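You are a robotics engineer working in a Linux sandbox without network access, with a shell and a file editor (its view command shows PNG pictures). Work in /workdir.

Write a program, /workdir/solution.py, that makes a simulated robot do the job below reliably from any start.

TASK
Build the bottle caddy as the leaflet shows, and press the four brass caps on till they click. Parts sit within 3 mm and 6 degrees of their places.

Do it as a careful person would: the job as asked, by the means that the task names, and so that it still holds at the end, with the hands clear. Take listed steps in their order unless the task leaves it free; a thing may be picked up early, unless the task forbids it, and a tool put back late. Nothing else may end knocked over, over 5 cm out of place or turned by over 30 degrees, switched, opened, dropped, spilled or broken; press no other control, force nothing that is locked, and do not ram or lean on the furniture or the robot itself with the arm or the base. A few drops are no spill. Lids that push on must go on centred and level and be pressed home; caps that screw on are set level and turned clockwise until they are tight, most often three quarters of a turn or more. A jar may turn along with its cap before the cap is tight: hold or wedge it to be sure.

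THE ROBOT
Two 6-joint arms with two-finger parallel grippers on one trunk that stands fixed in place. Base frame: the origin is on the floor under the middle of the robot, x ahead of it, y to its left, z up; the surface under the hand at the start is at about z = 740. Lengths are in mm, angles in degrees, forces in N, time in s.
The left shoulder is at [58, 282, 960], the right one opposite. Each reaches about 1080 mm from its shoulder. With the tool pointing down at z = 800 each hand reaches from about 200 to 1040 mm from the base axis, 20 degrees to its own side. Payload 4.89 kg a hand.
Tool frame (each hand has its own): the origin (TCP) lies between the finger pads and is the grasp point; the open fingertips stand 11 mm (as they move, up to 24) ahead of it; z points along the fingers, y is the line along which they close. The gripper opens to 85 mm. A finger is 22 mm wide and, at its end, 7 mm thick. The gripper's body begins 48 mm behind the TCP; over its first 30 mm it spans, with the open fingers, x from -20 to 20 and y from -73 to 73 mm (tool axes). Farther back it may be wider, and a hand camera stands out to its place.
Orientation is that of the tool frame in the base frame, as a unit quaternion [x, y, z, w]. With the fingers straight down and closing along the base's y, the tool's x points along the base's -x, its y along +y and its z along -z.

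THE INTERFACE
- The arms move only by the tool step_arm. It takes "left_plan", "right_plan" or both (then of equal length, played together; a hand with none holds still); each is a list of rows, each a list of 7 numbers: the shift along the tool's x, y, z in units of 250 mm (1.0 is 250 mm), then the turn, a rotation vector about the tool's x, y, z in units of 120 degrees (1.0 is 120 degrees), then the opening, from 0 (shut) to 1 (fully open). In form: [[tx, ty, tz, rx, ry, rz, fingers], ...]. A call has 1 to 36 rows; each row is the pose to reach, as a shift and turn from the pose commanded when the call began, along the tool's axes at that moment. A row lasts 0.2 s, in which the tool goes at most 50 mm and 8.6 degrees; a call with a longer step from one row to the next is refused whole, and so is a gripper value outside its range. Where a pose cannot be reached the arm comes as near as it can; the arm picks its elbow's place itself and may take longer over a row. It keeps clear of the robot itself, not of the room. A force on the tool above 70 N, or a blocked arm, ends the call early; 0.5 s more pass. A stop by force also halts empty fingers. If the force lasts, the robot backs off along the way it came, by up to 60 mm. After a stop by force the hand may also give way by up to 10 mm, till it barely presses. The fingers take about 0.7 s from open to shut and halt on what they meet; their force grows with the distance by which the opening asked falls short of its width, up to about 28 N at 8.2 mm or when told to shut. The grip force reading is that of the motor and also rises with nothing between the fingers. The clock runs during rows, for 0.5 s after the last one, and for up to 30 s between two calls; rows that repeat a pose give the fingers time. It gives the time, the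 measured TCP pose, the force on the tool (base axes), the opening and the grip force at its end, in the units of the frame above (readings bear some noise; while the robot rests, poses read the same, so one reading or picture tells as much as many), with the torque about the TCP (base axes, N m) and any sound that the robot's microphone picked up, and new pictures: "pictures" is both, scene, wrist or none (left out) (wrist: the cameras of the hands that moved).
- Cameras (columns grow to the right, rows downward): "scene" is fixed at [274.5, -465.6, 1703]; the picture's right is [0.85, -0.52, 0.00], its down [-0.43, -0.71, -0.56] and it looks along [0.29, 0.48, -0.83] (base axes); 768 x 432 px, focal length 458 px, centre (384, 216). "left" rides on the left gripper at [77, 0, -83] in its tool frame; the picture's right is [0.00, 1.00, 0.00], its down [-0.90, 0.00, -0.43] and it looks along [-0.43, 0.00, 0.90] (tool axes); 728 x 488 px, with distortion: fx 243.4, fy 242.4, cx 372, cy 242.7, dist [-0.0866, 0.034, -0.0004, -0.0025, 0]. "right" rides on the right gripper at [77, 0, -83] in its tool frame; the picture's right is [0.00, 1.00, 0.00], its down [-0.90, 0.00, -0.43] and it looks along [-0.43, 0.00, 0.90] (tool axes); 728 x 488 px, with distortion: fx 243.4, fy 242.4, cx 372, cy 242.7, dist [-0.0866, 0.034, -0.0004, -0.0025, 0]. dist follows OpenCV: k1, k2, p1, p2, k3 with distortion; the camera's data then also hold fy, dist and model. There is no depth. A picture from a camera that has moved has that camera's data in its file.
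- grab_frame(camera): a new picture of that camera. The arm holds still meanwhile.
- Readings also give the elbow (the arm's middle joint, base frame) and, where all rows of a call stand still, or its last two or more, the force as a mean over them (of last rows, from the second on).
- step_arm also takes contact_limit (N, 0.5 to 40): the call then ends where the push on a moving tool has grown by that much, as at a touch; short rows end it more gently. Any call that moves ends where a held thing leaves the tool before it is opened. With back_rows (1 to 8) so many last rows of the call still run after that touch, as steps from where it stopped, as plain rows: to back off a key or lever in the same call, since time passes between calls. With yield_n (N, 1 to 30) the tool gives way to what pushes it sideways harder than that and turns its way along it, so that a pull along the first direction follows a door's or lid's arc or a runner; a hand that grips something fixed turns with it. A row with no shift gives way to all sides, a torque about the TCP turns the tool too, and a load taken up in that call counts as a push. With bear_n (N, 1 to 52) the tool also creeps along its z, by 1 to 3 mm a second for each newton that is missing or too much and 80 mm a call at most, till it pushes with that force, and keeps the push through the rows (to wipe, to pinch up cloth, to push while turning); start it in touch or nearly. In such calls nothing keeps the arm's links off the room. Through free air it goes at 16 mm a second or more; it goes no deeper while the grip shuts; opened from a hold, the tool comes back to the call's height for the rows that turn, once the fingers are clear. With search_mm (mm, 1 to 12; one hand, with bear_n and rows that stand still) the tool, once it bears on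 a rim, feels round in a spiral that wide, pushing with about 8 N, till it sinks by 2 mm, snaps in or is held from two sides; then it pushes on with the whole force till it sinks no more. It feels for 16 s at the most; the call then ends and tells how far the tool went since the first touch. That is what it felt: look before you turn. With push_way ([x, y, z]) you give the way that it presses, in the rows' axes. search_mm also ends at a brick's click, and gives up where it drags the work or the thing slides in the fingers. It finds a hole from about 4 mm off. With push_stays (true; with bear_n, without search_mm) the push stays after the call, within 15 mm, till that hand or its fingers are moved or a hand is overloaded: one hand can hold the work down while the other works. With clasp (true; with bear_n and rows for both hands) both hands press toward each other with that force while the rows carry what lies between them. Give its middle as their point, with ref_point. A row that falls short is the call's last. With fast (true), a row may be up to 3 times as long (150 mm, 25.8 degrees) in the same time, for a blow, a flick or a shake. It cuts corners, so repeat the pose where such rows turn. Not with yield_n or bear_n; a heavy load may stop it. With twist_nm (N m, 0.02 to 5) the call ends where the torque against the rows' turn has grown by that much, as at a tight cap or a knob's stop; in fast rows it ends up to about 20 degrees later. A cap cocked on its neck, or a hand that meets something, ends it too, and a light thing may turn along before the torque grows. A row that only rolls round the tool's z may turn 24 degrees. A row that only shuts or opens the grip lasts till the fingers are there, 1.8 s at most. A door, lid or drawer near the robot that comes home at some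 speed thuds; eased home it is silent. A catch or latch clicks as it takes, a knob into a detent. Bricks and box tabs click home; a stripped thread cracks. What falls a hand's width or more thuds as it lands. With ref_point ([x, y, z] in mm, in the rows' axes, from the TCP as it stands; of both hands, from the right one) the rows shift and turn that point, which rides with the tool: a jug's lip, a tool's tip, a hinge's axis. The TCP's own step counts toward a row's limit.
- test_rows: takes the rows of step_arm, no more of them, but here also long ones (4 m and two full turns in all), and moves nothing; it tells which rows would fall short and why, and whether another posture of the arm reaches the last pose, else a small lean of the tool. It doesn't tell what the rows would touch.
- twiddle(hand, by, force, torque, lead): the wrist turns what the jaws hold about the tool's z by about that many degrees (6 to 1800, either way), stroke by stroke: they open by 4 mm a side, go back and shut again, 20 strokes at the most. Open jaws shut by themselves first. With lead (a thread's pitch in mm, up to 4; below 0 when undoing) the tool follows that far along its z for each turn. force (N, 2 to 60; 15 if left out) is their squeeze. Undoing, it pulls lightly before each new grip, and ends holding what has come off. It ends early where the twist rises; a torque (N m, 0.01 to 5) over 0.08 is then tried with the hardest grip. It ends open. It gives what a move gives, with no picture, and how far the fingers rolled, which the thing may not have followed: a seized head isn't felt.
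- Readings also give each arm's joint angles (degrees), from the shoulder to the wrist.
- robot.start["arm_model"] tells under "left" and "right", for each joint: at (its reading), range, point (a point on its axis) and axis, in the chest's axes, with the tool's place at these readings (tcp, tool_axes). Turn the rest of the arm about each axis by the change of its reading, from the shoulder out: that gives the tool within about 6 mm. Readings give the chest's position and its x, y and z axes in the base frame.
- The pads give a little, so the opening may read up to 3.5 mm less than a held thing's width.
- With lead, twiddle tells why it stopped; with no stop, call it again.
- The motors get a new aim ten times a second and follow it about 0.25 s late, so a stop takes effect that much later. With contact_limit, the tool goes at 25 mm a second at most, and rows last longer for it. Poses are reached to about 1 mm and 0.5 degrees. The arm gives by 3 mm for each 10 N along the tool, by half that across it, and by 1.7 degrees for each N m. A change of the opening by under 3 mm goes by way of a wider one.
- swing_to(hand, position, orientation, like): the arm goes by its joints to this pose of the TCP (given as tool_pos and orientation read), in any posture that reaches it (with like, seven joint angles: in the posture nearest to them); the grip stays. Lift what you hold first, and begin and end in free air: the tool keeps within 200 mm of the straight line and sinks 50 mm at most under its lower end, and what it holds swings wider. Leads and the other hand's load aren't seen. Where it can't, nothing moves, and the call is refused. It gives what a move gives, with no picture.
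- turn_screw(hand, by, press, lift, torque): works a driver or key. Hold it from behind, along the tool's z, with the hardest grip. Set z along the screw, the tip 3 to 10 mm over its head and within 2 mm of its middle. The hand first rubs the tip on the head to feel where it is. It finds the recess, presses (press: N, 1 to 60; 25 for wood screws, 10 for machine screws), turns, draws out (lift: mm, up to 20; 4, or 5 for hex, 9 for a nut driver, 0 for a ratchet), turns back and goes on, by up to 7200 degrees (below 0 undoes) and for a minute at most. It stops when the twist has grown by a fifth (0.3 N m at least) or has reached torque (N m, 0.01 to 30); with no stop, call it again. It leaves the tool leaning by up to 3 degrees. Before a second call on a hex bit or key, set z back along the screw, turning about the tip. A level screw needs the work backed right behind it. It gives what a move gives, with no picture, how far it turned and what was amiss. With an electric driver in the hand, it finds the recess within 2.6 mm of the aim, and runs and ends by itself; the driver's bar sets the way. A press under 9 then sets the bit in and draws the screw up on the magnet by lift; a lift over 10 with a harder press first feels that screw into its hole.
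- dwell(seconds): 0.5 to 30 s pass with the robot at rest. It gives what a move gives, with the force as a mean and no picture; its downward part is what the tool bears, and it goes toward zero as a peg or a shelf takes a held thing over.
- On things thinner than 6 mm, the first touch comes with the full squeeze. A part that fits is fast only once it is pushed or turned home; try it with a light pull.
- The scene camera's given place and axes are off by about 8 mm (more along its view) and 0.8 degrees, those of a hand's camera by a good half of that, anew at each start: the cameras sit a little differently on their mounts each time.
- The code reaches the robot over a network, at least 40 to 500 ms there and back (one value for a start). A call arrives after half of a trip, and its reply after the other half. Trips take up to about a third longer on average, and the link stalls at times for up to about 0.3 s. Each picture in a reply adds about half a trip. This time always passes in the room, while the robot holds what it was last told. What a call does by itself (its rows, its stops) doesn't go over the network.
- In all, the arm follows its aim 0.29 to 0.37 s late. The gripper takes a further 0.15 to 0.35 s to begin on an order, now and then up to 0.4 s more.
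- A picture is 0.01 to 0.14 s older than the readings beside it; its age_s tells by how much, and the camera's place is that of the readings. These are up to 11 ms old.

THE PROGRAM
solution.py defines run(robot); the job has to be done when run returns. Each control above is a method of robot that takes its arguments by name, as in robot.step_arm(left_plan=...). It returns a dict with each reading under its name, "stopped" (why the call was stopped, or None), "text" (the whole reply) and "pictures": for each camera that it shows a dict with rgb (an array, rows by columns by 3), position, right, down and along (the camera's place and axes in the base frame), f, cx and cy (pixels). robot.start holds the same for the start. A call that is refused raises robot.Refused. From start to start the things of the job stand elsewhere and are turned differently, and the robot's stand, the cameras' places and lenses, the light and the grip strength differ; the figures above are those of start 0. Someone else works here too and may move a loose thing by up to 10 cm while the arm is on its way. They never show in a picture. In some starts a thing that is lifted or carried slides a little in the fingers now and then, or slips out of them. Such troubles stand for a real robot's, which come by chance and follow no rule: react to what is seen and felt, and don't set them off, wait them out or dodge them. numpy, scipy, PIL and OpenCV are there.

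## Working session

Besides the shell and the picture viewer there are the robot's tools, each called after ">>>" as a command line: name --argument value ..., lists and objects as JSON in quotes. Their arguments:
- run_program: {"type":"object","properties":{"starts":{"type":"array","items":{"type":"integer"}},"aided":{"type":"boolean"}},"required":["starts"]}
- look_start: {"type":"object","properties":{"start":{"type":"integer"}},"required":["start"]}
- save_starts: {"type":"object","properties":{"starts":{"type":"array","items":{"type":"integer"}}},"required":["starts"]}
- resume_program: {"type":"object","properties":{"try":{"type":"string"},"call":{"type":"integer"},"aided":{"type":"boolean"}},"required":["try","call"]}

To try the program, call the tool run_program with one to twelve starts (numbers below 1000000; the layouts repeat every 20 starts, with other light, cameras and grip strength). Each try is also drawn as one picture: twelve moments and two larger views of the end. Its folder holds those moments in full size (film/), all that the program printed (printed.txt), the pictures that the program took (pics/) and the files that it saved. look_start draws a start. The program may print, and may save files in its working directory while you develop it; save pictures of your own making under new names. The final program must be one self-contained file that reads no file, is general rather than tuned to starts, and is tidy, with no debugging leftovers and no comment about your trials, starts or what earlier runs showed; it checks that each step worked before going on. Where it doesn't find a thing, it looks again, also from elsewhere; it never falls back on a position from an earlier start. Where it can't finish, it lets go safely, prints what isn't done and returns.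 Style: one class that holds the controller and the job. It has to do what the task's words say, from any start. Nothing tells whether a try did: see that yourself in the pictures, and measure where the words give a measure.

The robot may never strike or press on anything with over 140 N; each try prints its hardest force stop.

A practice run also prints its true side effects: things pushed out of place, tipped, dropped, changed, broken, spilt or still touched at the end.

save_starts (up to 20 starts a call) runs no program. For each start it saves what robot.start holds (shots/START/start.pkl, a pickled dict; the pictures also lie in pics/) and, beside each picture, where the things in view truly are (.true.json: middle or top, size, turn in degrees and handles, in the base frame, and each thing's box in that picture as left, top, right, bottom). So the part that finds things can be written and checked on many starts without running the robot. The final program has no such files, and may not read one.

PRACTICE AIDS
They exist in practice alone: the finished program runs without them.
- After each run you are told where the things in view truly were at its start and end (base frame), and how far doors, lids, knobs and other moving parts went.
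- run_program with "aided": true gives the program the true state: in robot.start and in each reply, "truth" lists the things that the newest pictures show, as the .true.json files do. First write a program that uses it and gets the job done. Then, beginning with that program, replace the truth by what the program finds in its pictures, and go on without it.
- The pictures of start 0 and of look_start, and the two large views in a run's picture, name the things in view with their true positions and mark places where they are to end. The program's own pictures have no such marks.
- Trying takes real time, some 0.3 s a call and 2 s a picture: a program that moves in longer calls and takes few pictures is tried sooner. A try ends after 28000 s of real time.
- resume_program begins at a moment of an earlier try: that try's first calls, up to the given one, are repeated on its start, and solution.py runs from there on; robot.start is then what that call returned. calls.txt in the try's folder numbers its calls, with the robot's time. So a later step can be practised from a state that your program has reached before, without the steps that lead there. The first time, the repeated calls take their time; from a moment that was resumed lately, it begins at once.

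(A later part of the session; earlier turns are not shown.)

```bash
cd /workdir && wc -l src/*.py && cat src/c_motion.py
```

```text
   352 src/a_geometry.py
   131 src/b2_design.py
   207 src/b3_stray.py
   279 src/b_vision.py
   250 src/c_motion.py
   725 src/d_job.py
    53 src/dev_drop.py
   142 src/dev_log.py
     6 src/z_run.py
  2145 total


class CaddyBuilder:
    """Holds the controller of both arms and the job."""

    def __init__(self, robot):
        self.robot = robot
        self.reply = robot.start
        self.tool, self.width, self.force, self.aim, self.opening = {}, {}, {}, {}, {}
        self.mount = {hand: MOUNT for hand in HANDS}
        self.shoulder = {hand: np.add(robot.start["arm_model"][hand]["point"][0], robot.start["chest position"])
                         for hand in HANDS}
        self.twists = {hand: [] for hand in HANDS}
        self.load = {hand: None for hand in HANDS}
        self.calibrated = self.clicked = False
        self.read(robot.start)
        for hand in HANDS:
            self.aim[hand], self.opening[hand] = self.tool[hand], min(85.0, self.width[hand])
        self.things, self.tried, self.table = [], [], None
        self.furniture = {kind: self.add(kind) for kind in ("leaflet", "base", "rack", "stand")}
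        self.base = self.furniture["base"]
        self.parts = [self.add(kind, place, self.furniture[store]) for store in STOCK for kind, place in STOCK[store]]
        self.parts += [self.add(kind) for kind in SEATS if not HANDLING[kind].store for _ in SEATS[kind]]

    # ------------------------------------------------------------ controller

    def read(self, reply):
        """Takes in the readings of a reply, and notices a load that is gone."""
        self.reply = reply
        for hand in HANDS:
            self.tool[hand] = pose(reply[f"{hand}_tool_pos"])
            self.tool[hand][:3, :3] = Rotation.from_quat(reply[f"{hand}_orientation"]).as_matrix()
            self.width[hand] = reply[f"{hand}_gripper_width"]
            self.force[hand] = np.array(reply.get(f"{hand}_mean force", reply[f"{hand}_force"]))
        heard = reply.get("heard") or ""
        if "snap" in heard or "pop" in heard:
            self.clicked = heard.rfind("snap") > heard.rfind("pop")
        for hand, part in self.load.items():
            if part:
                before, part.pose = part.pose, self.tool[hand] @ part.grip
                if self.width[hand] < part.span / 2 or f"({hand} hand): the held thing left" in (reply["stopped"] or ""):
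                    part.pose[:3, 3] = (before[:3, 3] + part.pose[:3, 3]) / 2
                    self.lose(part)
                    self.aim.update(self.tool)
                    raise RuntimeError(f"the {part.kind} slipped out of the fingers")

    def view_of(self, hand, picture):
        """A picture with its camera's pose. The tool's reading gives the place; the camera's
        own data give the axes more finely, once their slight steady error is taken out."""
        axes = Rotation.from_matrix(np.c_[picture["right"], picture["down"], picture["along"]] @ MOUNT[:3, :3].T)
        self.twists[hand].append((Rotation.from_matrix(self.tool[hand][:3, :3]) * axes.inv()).as_rotvec())
        tool = self.tool[hand].copy()
        tool[:3, :3] = (Rotation.from_rotvec(np.mean(self.twists[hand][-12:], 0)) * axes).as_matrix()
        self.tool[hand] = tool
        fingers = self.hand_bodies(hand)[:-1] + self.hand_bodies(OTHER[hand])
        loads = [body for part in self.load.values() if part for body in bodies_of(part.form, part.pose)]
        return SimpleNamespace(hand=hand, rgb=picture["rgb"], tool=tool, camera=tool @ self.mount[hand], weight=1.0,
                               fingers=fingers, hands=fingers + loads,
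                               focal=(picture["f"], picture.get("fy", picture["f"])),
                               centre=(picture["cx"] - 0.5, picture["cy"] - 0.5), dist=picture.get("dist", np.zeros(5)))

    def look(self, hand):
        return self.view_of(hand, self.robot.grab_frame(camera=hand)["pictures"][hand])

    def posture(self, hand, tool):
        """How the arm stands with the tool at a pose: the heading of its plane, the turn of its
        last joint, how far its two long links stretch, and the corners of its wrist."""
        wrist = placed(tool, (0, 0, -242))
        x, y, _ = wrist - self.shoulder[hand]
        heading = np.arctan2(y, x) + SIDE[hand] * np.arcsin(min(1, 134 / np.hypot(x, y)))
        across = np.array([-np.sin(heading), np.cos(heading), 0])
        link = unit(np.cross(tool[:3, 2], across))
        knuckle = wrist - 100 * link
        return SimpleNamespace(heading=np.degrees(heading), turn=np.degrees(np.arctan2(-link @ tool[:3, 1], -link @ tool[:3, 0])),
                               stretch=length(np.cross(knuckle - self.shoulder[hand], across)),
                               corners=np.array([wrist, knuckle, knuckle + SIDE[hand] * 127 * across]))

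    def spare_reach(self, hand, tool):
        """How much farther the arm could stretch at a pose; negative where it cannot get there."""
        arm = self.posture(hand, tool)
        return min(808 - arm.stretch, arm.stretch - 152, 10 * (168 - abs(arm.turn)), 10 * (58 + SIDE[hand] * arm.heading))

    def line(self, hand, start, end, step=45.0, turn=8.0):
        """Poses along a straight line; the wrist turns the way that its range allows."""
        first, last = (self.posture(hand, tool) for tool in (start, end))
        yaws = [yaw_of(tool @ DOWN) for tool in (start, end)]
        leans = [pose(yaw=-yaw) @ tool for yaw, tool in zip(yaws, (start, end))]
        swing = last.turn - first.turn + wrapped(last.heading - first.heading)
        swing += wrapped(yaws[1] - yaws[0] - swing)
        lean, shift = offset(*leans) * (0, 0, 0, 1, 1, 1), end[:3, 3] - start[:3, 3]
        count = int(max(length(shift) / step, (abs(swing) + length(lean)) / turn)) + 1
        poses = []
        for share in np.arange(1, count + 1) / count:
            poses.append(pose(yaw=yaws[0] + share * swing) @ leans[0] @ nudge(share * lean))
            poses[-1][:3, 3] = start[:3, 3] + share * shift
        return poses

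    def arrived(self, hand):
        miss = offset(self.aim[hand], self.tool[hand])
        return max(length(miss[:3]), length(miss[3:])) < 6 + 0.4 * length(self.force[hand])

    def play(self, hand, poses, opening=None, **options):
        """Sends poses as rows. Returns why the arm was stopped, or None."""
        if opening is not None:
            self.opening[hand] = min(85, opening)
        while poses:
            steps = [offset(self.aim[hand], target) for target in poses[:36]]
            count = next((i for i, step in enumerate(steps) if length(step[3:]) > 170), len(steps))
            rows = [[*map(float, step[:3] / 250), *map(float, step[3:] / 120), float(self.opening[hand] / 85)]
                    for step in steps[:count]]
            self.read(self.robot.step_arm(**{f"{hand}_plan": rows}, pictures="none", **options))
            self.aim[hand], poses = poses[count - 1], poses[count:]
            if not (self.reply["stopped"] or poses or self.arrived(hand)):
                self.read(self.robot.dwell(seconds=0.7))
            if self.reply["stopped"] or not (poses or self.arrived(hand)):
                self.aim[hand] = self.tool[hand]
                return self.reply["stopped"] or "the pose was not reached"
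        return None

    def move(self, hand, *targets, step=45.0, turn=8.0, **options):
        poses = []
        for target in targets:
            poses += self.line(hand, poses[-1] if poses else self.aim[hand], target, step, turn)
        return self.play(hand, poses + poses[-1:], **options)

    def grip(self, hand, opening):
        return self.play(hand, [self.aim[hand]] * 2, opening)

    def settle(self, hand, target):
        """Moves to a pose. The arm's error changes from spot to spot, so only half of it is taken out."""
        self.move(hand, target)
        error = self.tool[hand][:3, 3] - target[:3, 3]
        if length(np.cross(error, target[:3, 2])) > 0.8:
            self.move(hand, shifted(self.aim[hand], -0.5 * error))

    # ------------------------------------------------------------ the things on the table

    def add(self, kind, matrix=np.eye(4), holder=None):
        """A thing's holder is what it stands in. In a hand, its grip is its pose there and its span what lies
        between the pads. Its seat is its place on the base once it is built in. It is lost until it is found."""
        self.things.append(SimpleNamespace(kind=kind, form=SHAPES[kind], pose=matrix, holder=holder,
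                                           grip=None, span=0, seat=None, lost=holder is None))
        return self.things[-1]

    def of_kind(self, kind):
        return [thing for thing in self.things if thing.kind == kind]

    def group(self, thing):
        """A thing with all that stands in it."""
        return [thing] + [other for other in self.things if other.holder is thing]

    def whole(self, thing):
        return compound([(each.form, inverse(thing.pose) @ each.pose) for each in self.group(thing)])

    def put(self, thing, matrix):
        change = matrix @ inverse(thing.pose)
        for each in self.group(thing):
            each.pose = change @ each.pose
        thing.lost = False

    def unload(self, part):
        part.grip = None
        self.load = {hand: None if load is part else load for hand, load in self.load.items()}

    def lose(self, thing):
        self.unload(thing)
        thing.lost, thing.holder, thing.seat = True, None, None

    def astray(self, part):
        """Whether a part lies otherwise than the kit came."""
        return part.holder is None and (HANDLING[part.kind].store is not None or tilt_of(part.pose) > 4)

    def known(self, *skipped):
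        return [thing for thing in self.things
                if thing.grip is None and not (thing.holder or thing).lost and all(thing is not s for s in skipped)]

    def obstacles(self, *skipped):
        return [body for thing in self.known(*skipped) for body in bodies_of(thing.form, thing.pose)]

    # ------------------------------------------------------------ getting about

    def hand_bodies(self, hand):
        return bodies_of(gripper_shape(round(self.width[hand])), self.tool[hand])

    def surroundings(self, hand):
        """All that a hand has to keep clear of; a lost thing may still be where it was."""
        things = [thing for thing in self.things if thing is not self.load[hand] and not (thing.lost and thing.kind in SEATS)]
        return [body for thing in things for body in bodies_of(thing.form, thing.pose)] + self.hand_bodies(OTHER[hand])

    def room(self, hand, tool, bodies):
        """The gap between some bodies or the table, and the hand with its load at a pose."""
        part = self.load[hand]
        points = gripper_shape(round(max(self.opening[hand], self.width[hand]))).skin
        return clearance(placed(tool, np.r_[points, placed(part.grip, part.form.skin)] if part else points), bodies)

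    def within_reach(self, hand, tool, spare=3.0):
        """The pose, drawn toward the shoulder as far as it takes for the arm to get there."""
        inward = unit((self.shoulder[hand] - tool[:3, 3]) * (1, 1, 0))
        nearer = (shifted(tool, inward * distance) for distance in range(0, 200, 5))
        return next((each for each in nearer if self.spare_reach(hand, each) >= spare), tool)

    def route(self, hand, target):
        """Stops on a free way to a pose: straight there, or up, across and down. None if there is none."""
        start, bodies = self.aim[hand], self.surroundings(hand)

        def free(a, b, margin):
            poses = self.line(hand, a, b, 18, 8)
            return (all(self.spare_reach(hand, tool) > -4 for tool in poses)
                    and all(self.room(hand, tool, bodies) >= margin for tool in poses))

        ends = [min(4, self.room(hand, tool, bodies)) - 2 for tool in (start, target)]
        if ends[1] < -2 or self.spare_reach(hand, target) <= -4:
            return None
        for margin in (30, 18) if self.load[hand] else (18,):
            if free(start, target, margin):
                return [target]
            for upright, height in product((False, True), np.arange(max(start[2, 3], target[2, 3]), 1200, 20)):
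                up, over = (raised(levelled(tool @ DOWN) @ DOWN if upright else tool, height - tool[2, 3])
                            for tool in (start, target))
                up, over = self.within_reach(hand, up, 0), self.within_reach(hand, over, 0)
                if free(up, over, margin) and free(start, up, ends[0]) and free(over, target, ends[1]):
                    return [up, over, target]
        return None

    def travel(self, hand, target, opening=None):
        """Goes to a pose by a free way. Tells whether the hand got there."""
        stops = self.route(hand, target)
        if stops is None:
            return False
        poses = []
        for stop in stops:
            here = poses[-1] if poses else self.aim[hand]
            if length(offset(here, stop)) > 0.5 or stop is target:
                poses += self.line(hand, here, stop, 40) + [stop]
        if self.play(hand, poses):
            return False
        return opening is None or abs(opening - self.opening[hand]) < 1 or not self.grip(hand, opening)

    def go(self, hand, *choices, opening=None):
        """Goes to the first of some poses that it can get to."""
        if not any(self.travel(hand, target, opening) for target in choices):
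            raise RuntimeError(f"the {hand} hand found no free way")

    def park(self, hand):
        if length(offset(self.aim[hand], PARKED[hand])) > 10:
            self.go(hand, PARKED[hand], raised(PARKED[hand], 80))

    def take_turn(self, hand):
        """Gets the other hand out of the way."""
        self.park(OTHER[hand])
```

```bash
cd /workdir && cat src/a_geometry.py && cat build.sh && cat src/z_run.py && cat src/dev_log.py
```

```text
"""Builds the bottle caddy of the leaflet with two arms.

Every part has a known shape. It is found by fitting that shape's edges to the
pictures of the hand cameras, which are first calibrated on the caddy's base.
Poses are 4 x 4 matrices; lengths are in mm, angles in degrees, forces in N.
"""
from functools import lru_cache
from itertools import combinations, islice, product
from types import SimpleNamespace

import cv2
import numpy as np
from scipy.ndimage import distance_transform_edt, gaussian_filter1d
from scipy.spatial import ConvexHull, cKDTree
from scipy.spatial.transform import Rotation

TABLE = 740.0
HANDS = ("left", "right")
OTHER = {"left": "right", "right": "left"}
SIDE = {"left": 1, "right": -1}
SQUARE = ((-1, -1), (1, -1), (1, 1), (-1, 1))


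# ---------------------------------------------------------------- poses

def pose(position=(0, 0, 0), yaw=0.0, pitch=0.0, roll=0.0):
    matrix = np.eye(4)
    matrix[:3, :3] = Rotation.from_euler("ZYX", [yaw, pitch, roll], degrees=True).as_matrix()
    matrix[:3, 3] = position
    return matrix


def nudge(delta):
    """The pose given by a shift and a rotation vector."""
    matrix = np.eye(4)
    matrix[:3, :3] = Rotation.from_rotvec(delta[3:6], degrees=True).as_matrix()
    matrix[:3, 3] = delta[:3]
    return matrix


def inverse(matrix):
    return np.linalg.inv(matrix)


def offset(start, end):
    """Shift and rotation vector from one pose to another, in the axes of the first."""
    step = inverse(start) @ end
    return np.r_[step[:3, 3], Rotation.from_matrix(step[:3, :3]).as_rotvec(degrees=True)]


def placed(matrix, points):
    return np.asarray(points, float) @ matrix[:3, :3].T + matrix[:3, 3]


def shifted(matrix, shift):
    return pose(shift) @ matrix


def raised(matrix, height):
    return pose((0, 0, height)) @ matrix


def backed(tool, distance):
    return tool @ pose((0, 0, -distance))


def yaw_of(matrix):
    """The turn about the vertical that is left once the tilt is taken out."""
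    return np.degrees(np.arctan2(matrix[1, 0] - matrix[0, 1], matrix[0, 0] + matrix[1, 1]))


def tilt_of(matrix):
    return np.degrees(np.arccos(np.clip(matrix[2, 2], -1, 1)))


def wrapped(angle):
    return (angle + 180) % 360 - 180


def levelled(matrix):
    return pose(matrix[:3, 3], yaw_of(matrix))


def length(vector):
    return float(np.linalg.norm(vector))


def unit(vectors):
    return vectors / (np.linalg.norm(vectors, axis=-1, keepdims=True) + 1e-12)


DOWN = np.diag([-1.0, 1.0, -1.0, 1.0])
MOUNT = pose((76.85, 0, -83.07), pitch=-25.44) @ pose(yaw=90)


def hand_pose(position, yaw=0.0, pitch=0.0, roll=0.0):
    """Fingers down and the camera behind them; a positive pitch points them ahead."""
    return pose(position, yaw, -pitch, roll) @ DOWN


def looking_at(point, azimuth, distance, rise):
    """The hand's pose for a view of a point from a side and from above, clear of the fingers."""
    tool = hand_pose((0, 0, 0), azimuth + 180, np.degrees(np.arctan2(distance, rise)) - 20)
    eye = point + placed(pose(yaw=azimuth), (distance, 0, rise))
    return shifted(tool, eye - (tool @ MOUNT)[:3, 3])


# ---------------------------------------------------------------- shapes

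def box(x, y, z):
    """Corners of a box; each side is a half width or a (from, to) pair."""
    return np.array(list(product(*[s if np.ndim(s) else (-s, s) for s in (x, y, z)])), float)


def slab(outline, half):
    """Corners of an (x, z) outline that is given a thickness along y."""
    return np.array([(x, y, z) for x, z in outline for y in (-half, half)], float)


def lathe(profile, count=48):
    """Points of a (radius, z) profile that is turned about z."""
    angles = np.linspace(0, 2 * np.pi, count, endpoint=False)
    return np.array([(r * np.cos(a), r * np.sin(a), z) for r, z in profile for a in angles])


def loop(points):
    points = np.asarray(points, float)
    return list(zip(points, np.roll(points, -1, 0)))


def rectangle(x, y, half_x, half_y, z):
    return loop([(x + i * half_x, y + j * half_y, z) for i, j in SQUARE])


def prism(points, shift):
    """Edges of a flat outline that is swept along a shift."""
    points = np.asarray(points, float)
    return loop(points) + loop(points + shift) + [(p, p + shift) for p in points]


def board(outline, half):
    return prism([(x, -half, z) for x, z in outline], (0, 2 * half, 0))


def mirrored(half_outline):
    return half_outline + [(-x, z) for x, z in reversed(half_outline)]


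def solid(corners):
    """A convex body, as its corners and the planes of its faces."""
    hull = ConvexHull(corners)
    return SimpleNamespace(corners=corners[hull.vertices], planes=np.unique(hull.equations.round(4), axis=0),
                           triangles=corners[hull.simplices])


def skin(solids, spacing):
    """Points that cover the surface of some bodies."""
    points = []
    for a, b, c in np.concatenate([body.triangles for body in solids]):
        n = int(max(length(b - a), length(c - a), length(c - b)) / spacing) + 1
        i, j = np.nonzero(np.add.outer(np.arange(n + 1), np.arange(n + 1)) <= n)
        points.append(a + np.outer(i, b - a) / n + np.outer(j, c - a) / n)
    points = np.concatenate(points)
    first = np.unique(np.round(points / (0.6 * spacing)), axis=0, return_index=True)[1]
    return np.concatenate([points[first]] + [body.corners for body in solids])


def along_edges(edges, spacing=3.0, inset=1.5):
    """Points on edges, clear of their ends, and the edges' directions there."""
    points, directions = [np.zeros((0, 3))], [np.zeros((0, 3))]
    for a, b in edges:
        size = length(b - a)
        count = int((size - 2 * inset) / spacing) + 1
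        steps = np.linspace(inset, size - inset, count) / size if count > 1 else [0.5]
        points.append(a + np.outer(steps, b - a))
        directions.append(np.tile((b - a) / size, (len(steps), 1)))
    return np.concatenate(points), np.concatenate(directions)


def shape(bodies, edges=(), rounds=(), spacing=8.0):
    """bodies hide and bump; edges, and the contours of the rounds, are what pictures show."""
    solids = [solid(np.asarray(corners, float)) for corners in bodies]
    points, directions = along_edges(edges)
    return SimpleNamespace(solids=solids, corners=np.concatenate([body.corners for body in solids]),
                           middle=solids[0].corners.mean(0), skin=skin(solids, spacing),
                           edges=np.array(edges), points=points, directions=directions, rounds=rounds)


# The origin of the base is the middle of its top, that of a post the middle of its
# shoulder, with the grooves toward +x and +y, and that of the rest the middle of the foot.
BASE_HEIGHT, POST_HEIGHT, DOWEL_TOP, TENON, RAIL_HEIGHT = 20.0, 90.0, 116.0, 13.0, 16.0
POST_X, POST_Y, DIVIDER_X, GROOVE_DEPTH = 117.0, 80.0, 38.0, 6.5
CAP_RADIUS, CAP_HEIGHT = 10.0, 18.5


def block_shape(half_x, half_y, height):
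    corners = [(i * half_x, j * half_y, 0) for i, j in SQUARE]
    return shape([box(half_x, half_y, (0, height))], prism(corners, (0, 0, height)))


def base_shape():
    edges = prism([(i * 133.6, j * 96.6, 0) for i, j in SQUARE], (0, 0, -BASE_HEIGHT))
    for side in (-1, 1):
        edges += rectangle(side * DIVIDER_X, 0, 3.8, 76.9, 0)
        edges += rectangle(side * POST_X, POST_Y, 6.8, 6.8, 0) + rectangle(side * POST_X, -POST_Y, 6.8, 6.8, 0)
    return shape([box(133.6, 96.6, (-BASE_HEIGHT, 0))], edges)


def post_shape():
    section = [(-12, -12), (12, -12), (12, -3.6), (6, -3.6), (6, 3.6), (12, 3.6), (12, 12),
               (3.6, 12), (3.6, 6), (-3.6, 6), (-3.6, 12), (-12, 12)]
    edges = prism([(x, y, 0) for x, y in section], (0, 0, POST_HEIGHT))
    edges += [(np.array([x, y, 0.0]), np.array([x, y, 2 - TENON])) for x in (-6, 6) for y in (-6, 6)]
    edges += rectangle(0, 0, 4, 4, -TENON)
    dowel = [(4, POST_HEIGHT), (4, DOWEL_TOP - 1.5), (2.8, DOWEL_TOP)]
    tenon = np.r_[box(6, 6, (2 - TENON, 0)), box(4, 4, (-TENON, 0))]
    return shape([box(12, 12, (0, POST_HEIGHT)), lathe(dowel, 8), tenon], edges, [lathe(dowel)])


def panel_shape(half, height, notch=()):
    return shape([box(half, 3, (0, height))], board(mirrored([(half, 0), (half, height), *notch]), 3))


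def handle_shape():
    upper = [(101, 89), (63, 188), (52, 200)]
    outline = mirrored([(34.5, 0), (34.5, 35), (41.5, 35), (41.5, 0), (113, 0), (113, 89), *upper])
    hole = mirrored([(38, 151), (43, 156), (43, 172), (38, 177)])
    return shape([box(113, 4.5, (0, 89)), slab(mirrored(upper), 4.5)], board(outline, 4.5) + board(hole, 4.5))


def rail_shape(span, lap_below):
    """A rail whose ends are half as high as its middle, with a hole in each."""
    low, high = (0, 8) if lap_below else (8, 16)
    side = ([(span + 12, 0), (span + 12, 8), (span - 12.5, 8), (span - 12.5, 16)] if lap_below else
            [(span - 12.5, 0), (span - 12.5, 8), (span + 12, 8), (span + 12, 16)])
    edges = board(mirrored(side), 12)
    for x, z in product((-span, span), (low, high)):
        edges += loop(lathe([(4.6, z)], 16) + (x, 0, 0))
    return shape([box(span - 12.5, 12, (0, 16)), box(span + 12, 12, (low, high))], edges)


def cap_shape():
    """A short cylinder with a dome on top and a hole below."""
    dome = [(CAP_RADIUS * np.cos(a), CAP_HEIGHT - 8 + 8 * np.sin(a)) for a in np.linspace(0, 1.45, 7)]
    profile = [(CAP_RADIUS, 0)] + dome
    underside = loop(lathe([(CAP_RADIUS, 0)], 20)) + loop(lathe([(4, 0)], 12))
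    return shape([lathe(profile[:2] + profile[4::3], 12)], underside, [lathe(profile)])


def leaflet_shape():
    """A sheet that leans back on a prop, from its foot toward +x."""
    sheet = [(0, -210, 0), (0, 210, 0), (148.5, 210, 257), (148.5, -210, 257)]
    return shape([slab([(0, 0), (148.5, 257), (200, 0)], 210)], loop(sheet))


SHAPES = {
    "base": base_shape(),
    "divider": panel_shape(76, 77, [(5, 77), (5, 41)]),
    "post": post_shape(),
    "long side": panel_shape(110, 89),
    "short side": panel_shape(73, 89),
    "handle": handle_shape(),
    "long rail": rail_shape(POST_X, True),
    "short rail": rail_shape(POST_Y, False),
    "cap": cap_shape(),
    "rack": block_shape(131, 50, 31),
    "stand": block_shape(115, 18, 20),
    "leaflet": leaflet_shape(),
    "finished caddy": shape([box(130, 93, (0, DOWEL_TOP + 10)), box(113, 5, (0, 200))]),
}


def finger_tip(width):
    """How far the fingertips stand ahead of the TCP at an opening."""
    return np.sqrt(57.15 ** 2 - (width / 2 - 5) ** 2) - 33


def depth_of(form, grasp):
    """How far a part reaches in between the fingers."""
    points = placed(inverse(grasp), form.skin)
    return finger_tip(20) - points[np.abs(points[:, 0]) < 16, 2].min(initial=20)


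@lru_cache(maxsize=None)
def gripper_shape(width):
    """The hand in its tool frame; its last body is the camera."""
    inner, tip = width / 2, finger_tip(width)
    elbow = (61 + 12 * (width / 85) ** 2, -64 - 14 * width / 85)
    bodies = [box(16, 24, (-97, -48)), lathe([(39, -95), (39, -170), (46, -172), (46, -290)], 12),
              box((-56, -28), 20, (-126, -80))]
    for side in (-1, 1):
        link = [(14, inner, tip - 38), (14, inner + 14, tip - 38), (14, inner + 27, tip - 45),
                (14, *elbow), (14, elbow[0], elbow[1] - 12), (20, inner + 3, tip - 62), (20, 7, -88), (20, 30, -100)]
        bodies.append(np.r_[box(11, (inner, inner + 7), (tip - 38, tip)),
                            box(11, (inner, inner + 13), (tip - 38, tip - 6))] * (1, side, 1))
        bodies.append([(i * x, side * y, z) for x, y, z in link for i in (-1, 1)])
    bodies.append(slab([(38, -128), (70, -88), (90, -68), (104, -68), (120, -150), (38, -150)], 21))
    return shape(bodies, spacing=6.0)


def bodies_of(form, matrix):
    """The bodies of a shape, put at a pose."""
    back = inverse(matrix)
    return [SimpleNamespace(corners=placed(matrix, body.corners), planes=body.planes @ back) for body in form.solids]


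def compound(pieces):
    """One shape out of several, each at a pose."""
    return SimpleNamespace(solids=[body for form, matrix in pieces for body in bodies_of(form, matrix)],
                           points=np.concatenate([placed(matrix, form.points) for form, matrix in pieces]),
                           directions=np.concatenate([form.directions @ matrix[:3, :3].T for form, matrix in pieces]),
                           rounds=[placed(matrix, cloud) for form, matrix in pieces for cloud in form.rounds])


def gap(points, bodies, most=40.0):
    """The least distance from points to bodies, negative inside; no more than most."""
    low, high = points.min(0) - most, points.max(0) + most
    least = most
    for body in bodies:
        start, end = body.corners.min(0), body.corners.max(0)
        if (start < high).all() and (end > low).all():
            near = points[((points > start - most) & (points < end + most)).all(1)]
            if len(near):
                by_planes = (near @ body.planes[:, :3].T + body.planes[:, 3]).max(1)
                by_bounds = np.linalg.norm(np.maximum(0, np.maximum(start - near, near - end)), axis=1)
                least = min(least, np.where(by_bounds > 0, np.maximum(by_planes, by_bounds), by_planes).min())
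    return least


def clearance(points, bodies, most=40.0):
    """The gap between points and the table or some bodies."""
    return min(gap(points, bodies, most), points[:, 2].min() - TABLE)


def encloses(body, points):
    return (points @ body.planes[:, :3].T + body.planes[:, 3]).max() < 0


def hidden(eye, points, bodies, margin):
    """Which points lie behind the bodies, grown by a margin, as seen from the eye."""
    covered = np.zeros(len(points), bool)
    rays = points - eye
    for body in bodies:
        room = margin - (body.planes[:, :3] @ eye + body.planes[:, 3])
        rate = rays @ body.planes[:, :3].T
        rate[np.abs(rate) < 1e-9] = 1e-9
        share = room / rate
        enter = np.where(rate < 0, share, 0).max(1)
        leave = np.where(rate > 0, share, 1).min(1)
        covered |= np.maximum(enter, 0) < np.minimum(leave, 1)
    return covered

cd /workdir/src; cat a_geometry.py b_vision.py b2_design.py b3_stray.py c_motion.py d_job.py "$@" > ../solution.py; cd ..; python3 -c "import solution"


def run(robot):
    builder = CaddyBuilder(robot)
    builder.build()
    builder.finish()

import pickle as _pickle, time as _time, traceback as _tb
def _K(t): return {'corner post':'post','slotted divider':'divider','handle board':'handle','caddy base':'base','post cap':'cap'}.get(t['name'],t['name'])
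def _P(t): return pose((*t['centre'][:2],t['foot_top_z'][0]+(13 if 'post' in t['name'] else 20 if 'base' in t['name'] else 0)),t['yaw'])
def _f(a,n=1): return '['+' '.join('%.*f'%(n,x) for x in np.ravel(a))+']'
def _p(m): return '%s yaw %.0f tilt %.0f'%(_f(m[:3,3],0),yaw_of(m),tilt_of(m))
def _h(h): return '%s %s z%s t%d o%d c%.1f'%(h.hand,_f(h.grasp.pose[:3,3],0),_f(h.grasp.pose[:3,2],1),h.grasp.thickness,getattr(h,'opening',0),h.cost)
class Dev(CaddyBuilder):
    def __init__(self, robot):
        self.metas=[]; self.tag=''; self.truth=None; self.goal=None; self.states={}; self.notes=[]; self.marks=[]
        np.set_printoptions(precision=2,suppress=True,linewidth=200)
        super().__init__(robot)
    def add(self,*a):
        t=super().add(*a); t.number=len(self.things)-1; return t
    def note(self,*a):
        print('!!',self.reply['time'],self.tag,*a)
    def look(self,hand):
        r=self.robot.grab_frame(camera=hand); self.truth=r.get('truth')
        if r.get('heard'): self.note('heard in look',r['heard'])
        return self.view_of(hand,r['pictures'][hand])
    def view_of(self,hand,picture):
        v=super().view_of(hand,picture)
        m={k:x for k,x in vars(v).items() if k!='rgb'}; m['tag']=self.tag; m['time']=self.reply['time']; m['width']=self.width[hand]; m['truth']=self.truth
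        m['things']=[(t.kind,t.pose,t.grip,t.seat) for t in self.things]; m['holders']=[(t.holder and t.holder.number,t.lost) for t in self.things]
        v.index=len(self.metas); self.metas.append(m)
        print('  view',v.index,hand)
        self.check_truth(hand)
        return v
    def read(self,reply):
        if reply.get('heard') and reply['heard']!='snap': self.note('heard',reply['heard'],reply['time'])
        if reply['stopped'] and 'as much as was asked' not in reply['stopped']: self.note('stopped',reply['stopped'][:90],_f(reply['left_tool_pos'],0),_f(reply['right_tool_pos'],0),reply['left_gripper_width'],reply['right_gripper_width'])
        super().read(reply)
    def play(self,hand,poses,opening=None,**o):
        r=super().play(hand,poses,opening,**o)
        extra={k:v for k,v in self.reply.items() if not k.startswith(('left','right','chest','stopped')) and k not in('text','pictures','truth','time','stopped','arm_model')}
        rel=''
        if self.goal is not None and self.load[hand]: rel='rel '+_f(offset(self.goal,self.load[hand].pose),1)
        print('   ',hand[0],self.reply['time'],len(poses),_f(self.tool[hand][:3,3]),'yaw %.1f'%yaw_of(self.tool[hand]@DOWN),'d',_f(self.tool[hand][:3,3]-poses[-1][:3,3]),'F',_f(self.force[hand]),'w',self.width[hand],rel,('CONTACT' if r and 'as much as was asked' in r else r) or '',extra or '',o.get('contact_limit',''))
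        if r=='the pose was not reached': self.note('not reached',hand,_f(self.tool[hand][:3,3]-poses[-1][:3,3]),_f(self.force[hand]),_p(poses[-1]@DOWN),self.reply.get('text','')[:150].replace('\n',' '))
        return r
    def route(self,hand,target):
        t=_time.time();r=super().route(hand,target)
        if r is None or _time.time()-t>3: print('  route',hand,_f(target[:3,3]),r and len(r),'%.1fs'%(_time.time()-t))
        return r
    def sightings(self,thing,views,area):
        r=super().sightings(thing,views,area)
        print('  sightings',thing.kind,[_f((*m[:2,3],yaw_of(m)),0) for m in r]); return r
    def survey(self,shift=(0,0)):
        if self.metas: self.note('survey',shift)
        return super().survey(shift)
    def measure(self,thing,views,spread,point=(0,0,0),**k):
        b=thing.pose;f=super().measure(thing,views,spread,point,**k)
        print('  measure',thing.kind,thing.number,'d',_f(offset(b@pose(point),f.pose@pose(point))),'n %d sup %.2f'%(f.count,f.support),'' if f.seen else 'UNSEEN',
              'vs seat '+_f(offset(self.base.pose@thing.seat@pose(point),f.pose@pose(point))) if thing.seat is not None else '')
        return f
    def measure_grip(self,views,part,tool,widen,slide):
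        f=super().measure_grip(views,part,tool,widen,slide)
        print('  grip',widen,slide,'d',_f(offset(np.eye(4),inverse(tool)@f.pose@inverse(part.grip))),'n %d sup %.2f'%(f.count,f.support))
        return f
    def update_grip(self,hand,*a):
        b=self.load[hand].grip; super().update_grip(hand,*a)
        d=offset(np.eye(4),self.load[hand].grip@inverse(b))[[0,2,4]]
        if np.abs(d).max()>3: self.note('slid',_f(d))
        self.check_truth(hand,'after update')
    def check_truth(self,hand,tag=''):
        L=self.load[hand]
        if L and self.truth:
            c=placed(L.pose,(L.form.skin.min(0)+L.form.skin.max(0))/2)
            T=sorted((t for t in self.truth if _K(t)==L.kind),key=lambda t:length(c-t['centre']))
            if T and length(c-T[0]['centre'])<35: print('     truth of load in tool axes',_f(self.tool[hand][:3,:3].T@(T[0]['centre']-c)),'tilt',T[0].get('tilt'),'own tilt %.1f'%tilt_of(L.pose),tag)
    def post_watcher(self,hand,*a):
        r=super().post_watcher(hand,*a)
        if not r: self.note('no watcher')
        return r
    def insert(self,hand,goal,*a,**k):
        self.goal=goal; print('  INSERT',self.load[hand].kind); t=self.reply['time']
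        try: super().insert(hand,goal,*a,**k)
        finally: self.goal=None
        print('  INSERTED %.0f'%(self.reply['time']-t))
    def slide_in(self,hand,goal,*a):
        super().slide_in(hand,goal,*a)
        if self.height_over(hand,goal)>3 and not self.clicked: self.note('stuck at %.1f'%self.height_over(hand,goal))
    def plan_relay(self,part,holds,seat=None):
        t=_time.time(); p=super().plan_relay(part,holds,seat)
        self.note('relay',part.kind,'early' if seat is None else '','%.0fs'%(_time.time()-t),*(['NO PLAN'] if p is None else [_h(p.hold),'to',_p(p.goal),'c%.1f'%p.cost]+(['GIVER',_h(p.giver)] if p.giver else [])))
        return p
    def trace(self,part,views,*g):
        t=_time.time(); f=super().trace(part,views,*g); tr=''
        c=placed(f.pose,(part.form.skin.min(0)+part.form.skin.max(0))/2)
        T=sorted((t for m in self.metas[-len(views):] for t in m['truth'] or () if _K(t)==part.kind),key=lambda t:length(c-t['centre']))
        if T: tr='truth off %.1f tilt %s'%(length(c-T[0]['centre']),T[0].get('tilt'))
        self.note('trace',part.kind,part.number,'views %d+%d'%(len(self.metas)-len(views),len(views)),_p(f.pose),'sup %.2f n %d %.0fs'%(f.support,f.count,_time.time()-t),tr)
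        return f
    def take_in(self,part):
        super().take_in(part)
        if part.holder: self.note('in',part.holder.kind,'seated' if part.seat is not None else '')
    def lose(self,thing):
        if not thing.lost and _tb.extract_stack()[-2].name=='check_neighbours': self.note('neighbour gone',thing.kind,thing.number)
        super().lose(thing)
    def close_on(self,hand,tool,hover):
        if _tb.extract_stack()[-2].name=='straighten': self.note('STRAIGHTEN')
        return super().close_on(hand,tool,hover)
    def calibrate_camera(self,hand):
        self.tag='cal'; r=super().calibrate_camera(hand)
        print('mount',hand,_f(offset(MOUNT,self.mount[hand]),2),'base',_f(self.base.pose[:3,3],2),yaw_of(self.base.pose)); return r
    def take_stock(self):
        self.tag='survey'; super().take_stock()
        for t in self.things: print('  thing',t.number,t.kind,_f((*t.pose[:3,3],yaw_of(t.pose))))
    def snapshot(self):
        self.states[self.reply['time']]=_pickle.dumps(dict(shoulder=self.shoulder,table=self.table,mount=self.mount,aim=self.aim,opening=self.opening,twists=self.twists,tried=self.tried,
            load={h:p and p.number for h,p in self.load.items()},
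            things=[{**{k:v for k,v in vars(t).items() if k!='form'},'holder':t.holder and t.holder.number} for t in self.things]))
    def relay(self,part,seat=None):
        self.snapshot(); return super().relay(part,seat)
    def install(self,kind,seat):
        self.tag=kind; print('== INSTALL',kind,_f(seat[:3,3],0),'t',self.reply['time'])
        return super().install(kind,seat)
    def advance(self):
        self.snapshot()
        try: super().advance()
        except (RuntimeError,self.robot.Refused) as e: self.note('TROUBLE',e); raise
        except LookupError as e: self.note('GIVE UP',e,_tb.format_exc() if type(e) is not LookupError else ''); raise
    def save(self):
        _pickle.dump(self.metas,open('metas.pkl','wb')); _pickle.dump(self.states,open('states.pkl','wb'))
        print('='*3200)
    def restore(self,blob):
        st=_pickle.loads(blob)
        for k in ('mount','aim','opening','twists','table','shoulder','tried'): setattr(self,k,st[k])
        for t,d in zip(self.things,st['things']):
            vars(t).update(d); t.form=SHAPES[t.kind]; t.holder=None if d['holder'] is None else self.things[d['holder']]
        self.load={h:None if n is None else self.things[n] for h,n in st['load'].items()}
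        self.take_stock=lambda:None; self.calibrated=True

def run(robot):
    if 'STATE' in globals():
        import base64,zlib
        robot.start=dict(robot.start); robot.start.update(robot.dwell(seconds=0.5)); robot.start.setdefault('arm_model',{h:{'point':[[60,s*420,0]]} for h,s in (('left',1),('right',-1))})
    c=Dev(robot)
    if 'STATE' in globals(): c.restore(zlib.decompress(base64.b64decode(STATE)))
    try: c.build(); c.finish()
    except Exception: print('!!',_tb.format_exc())
    finally: c.save()
```

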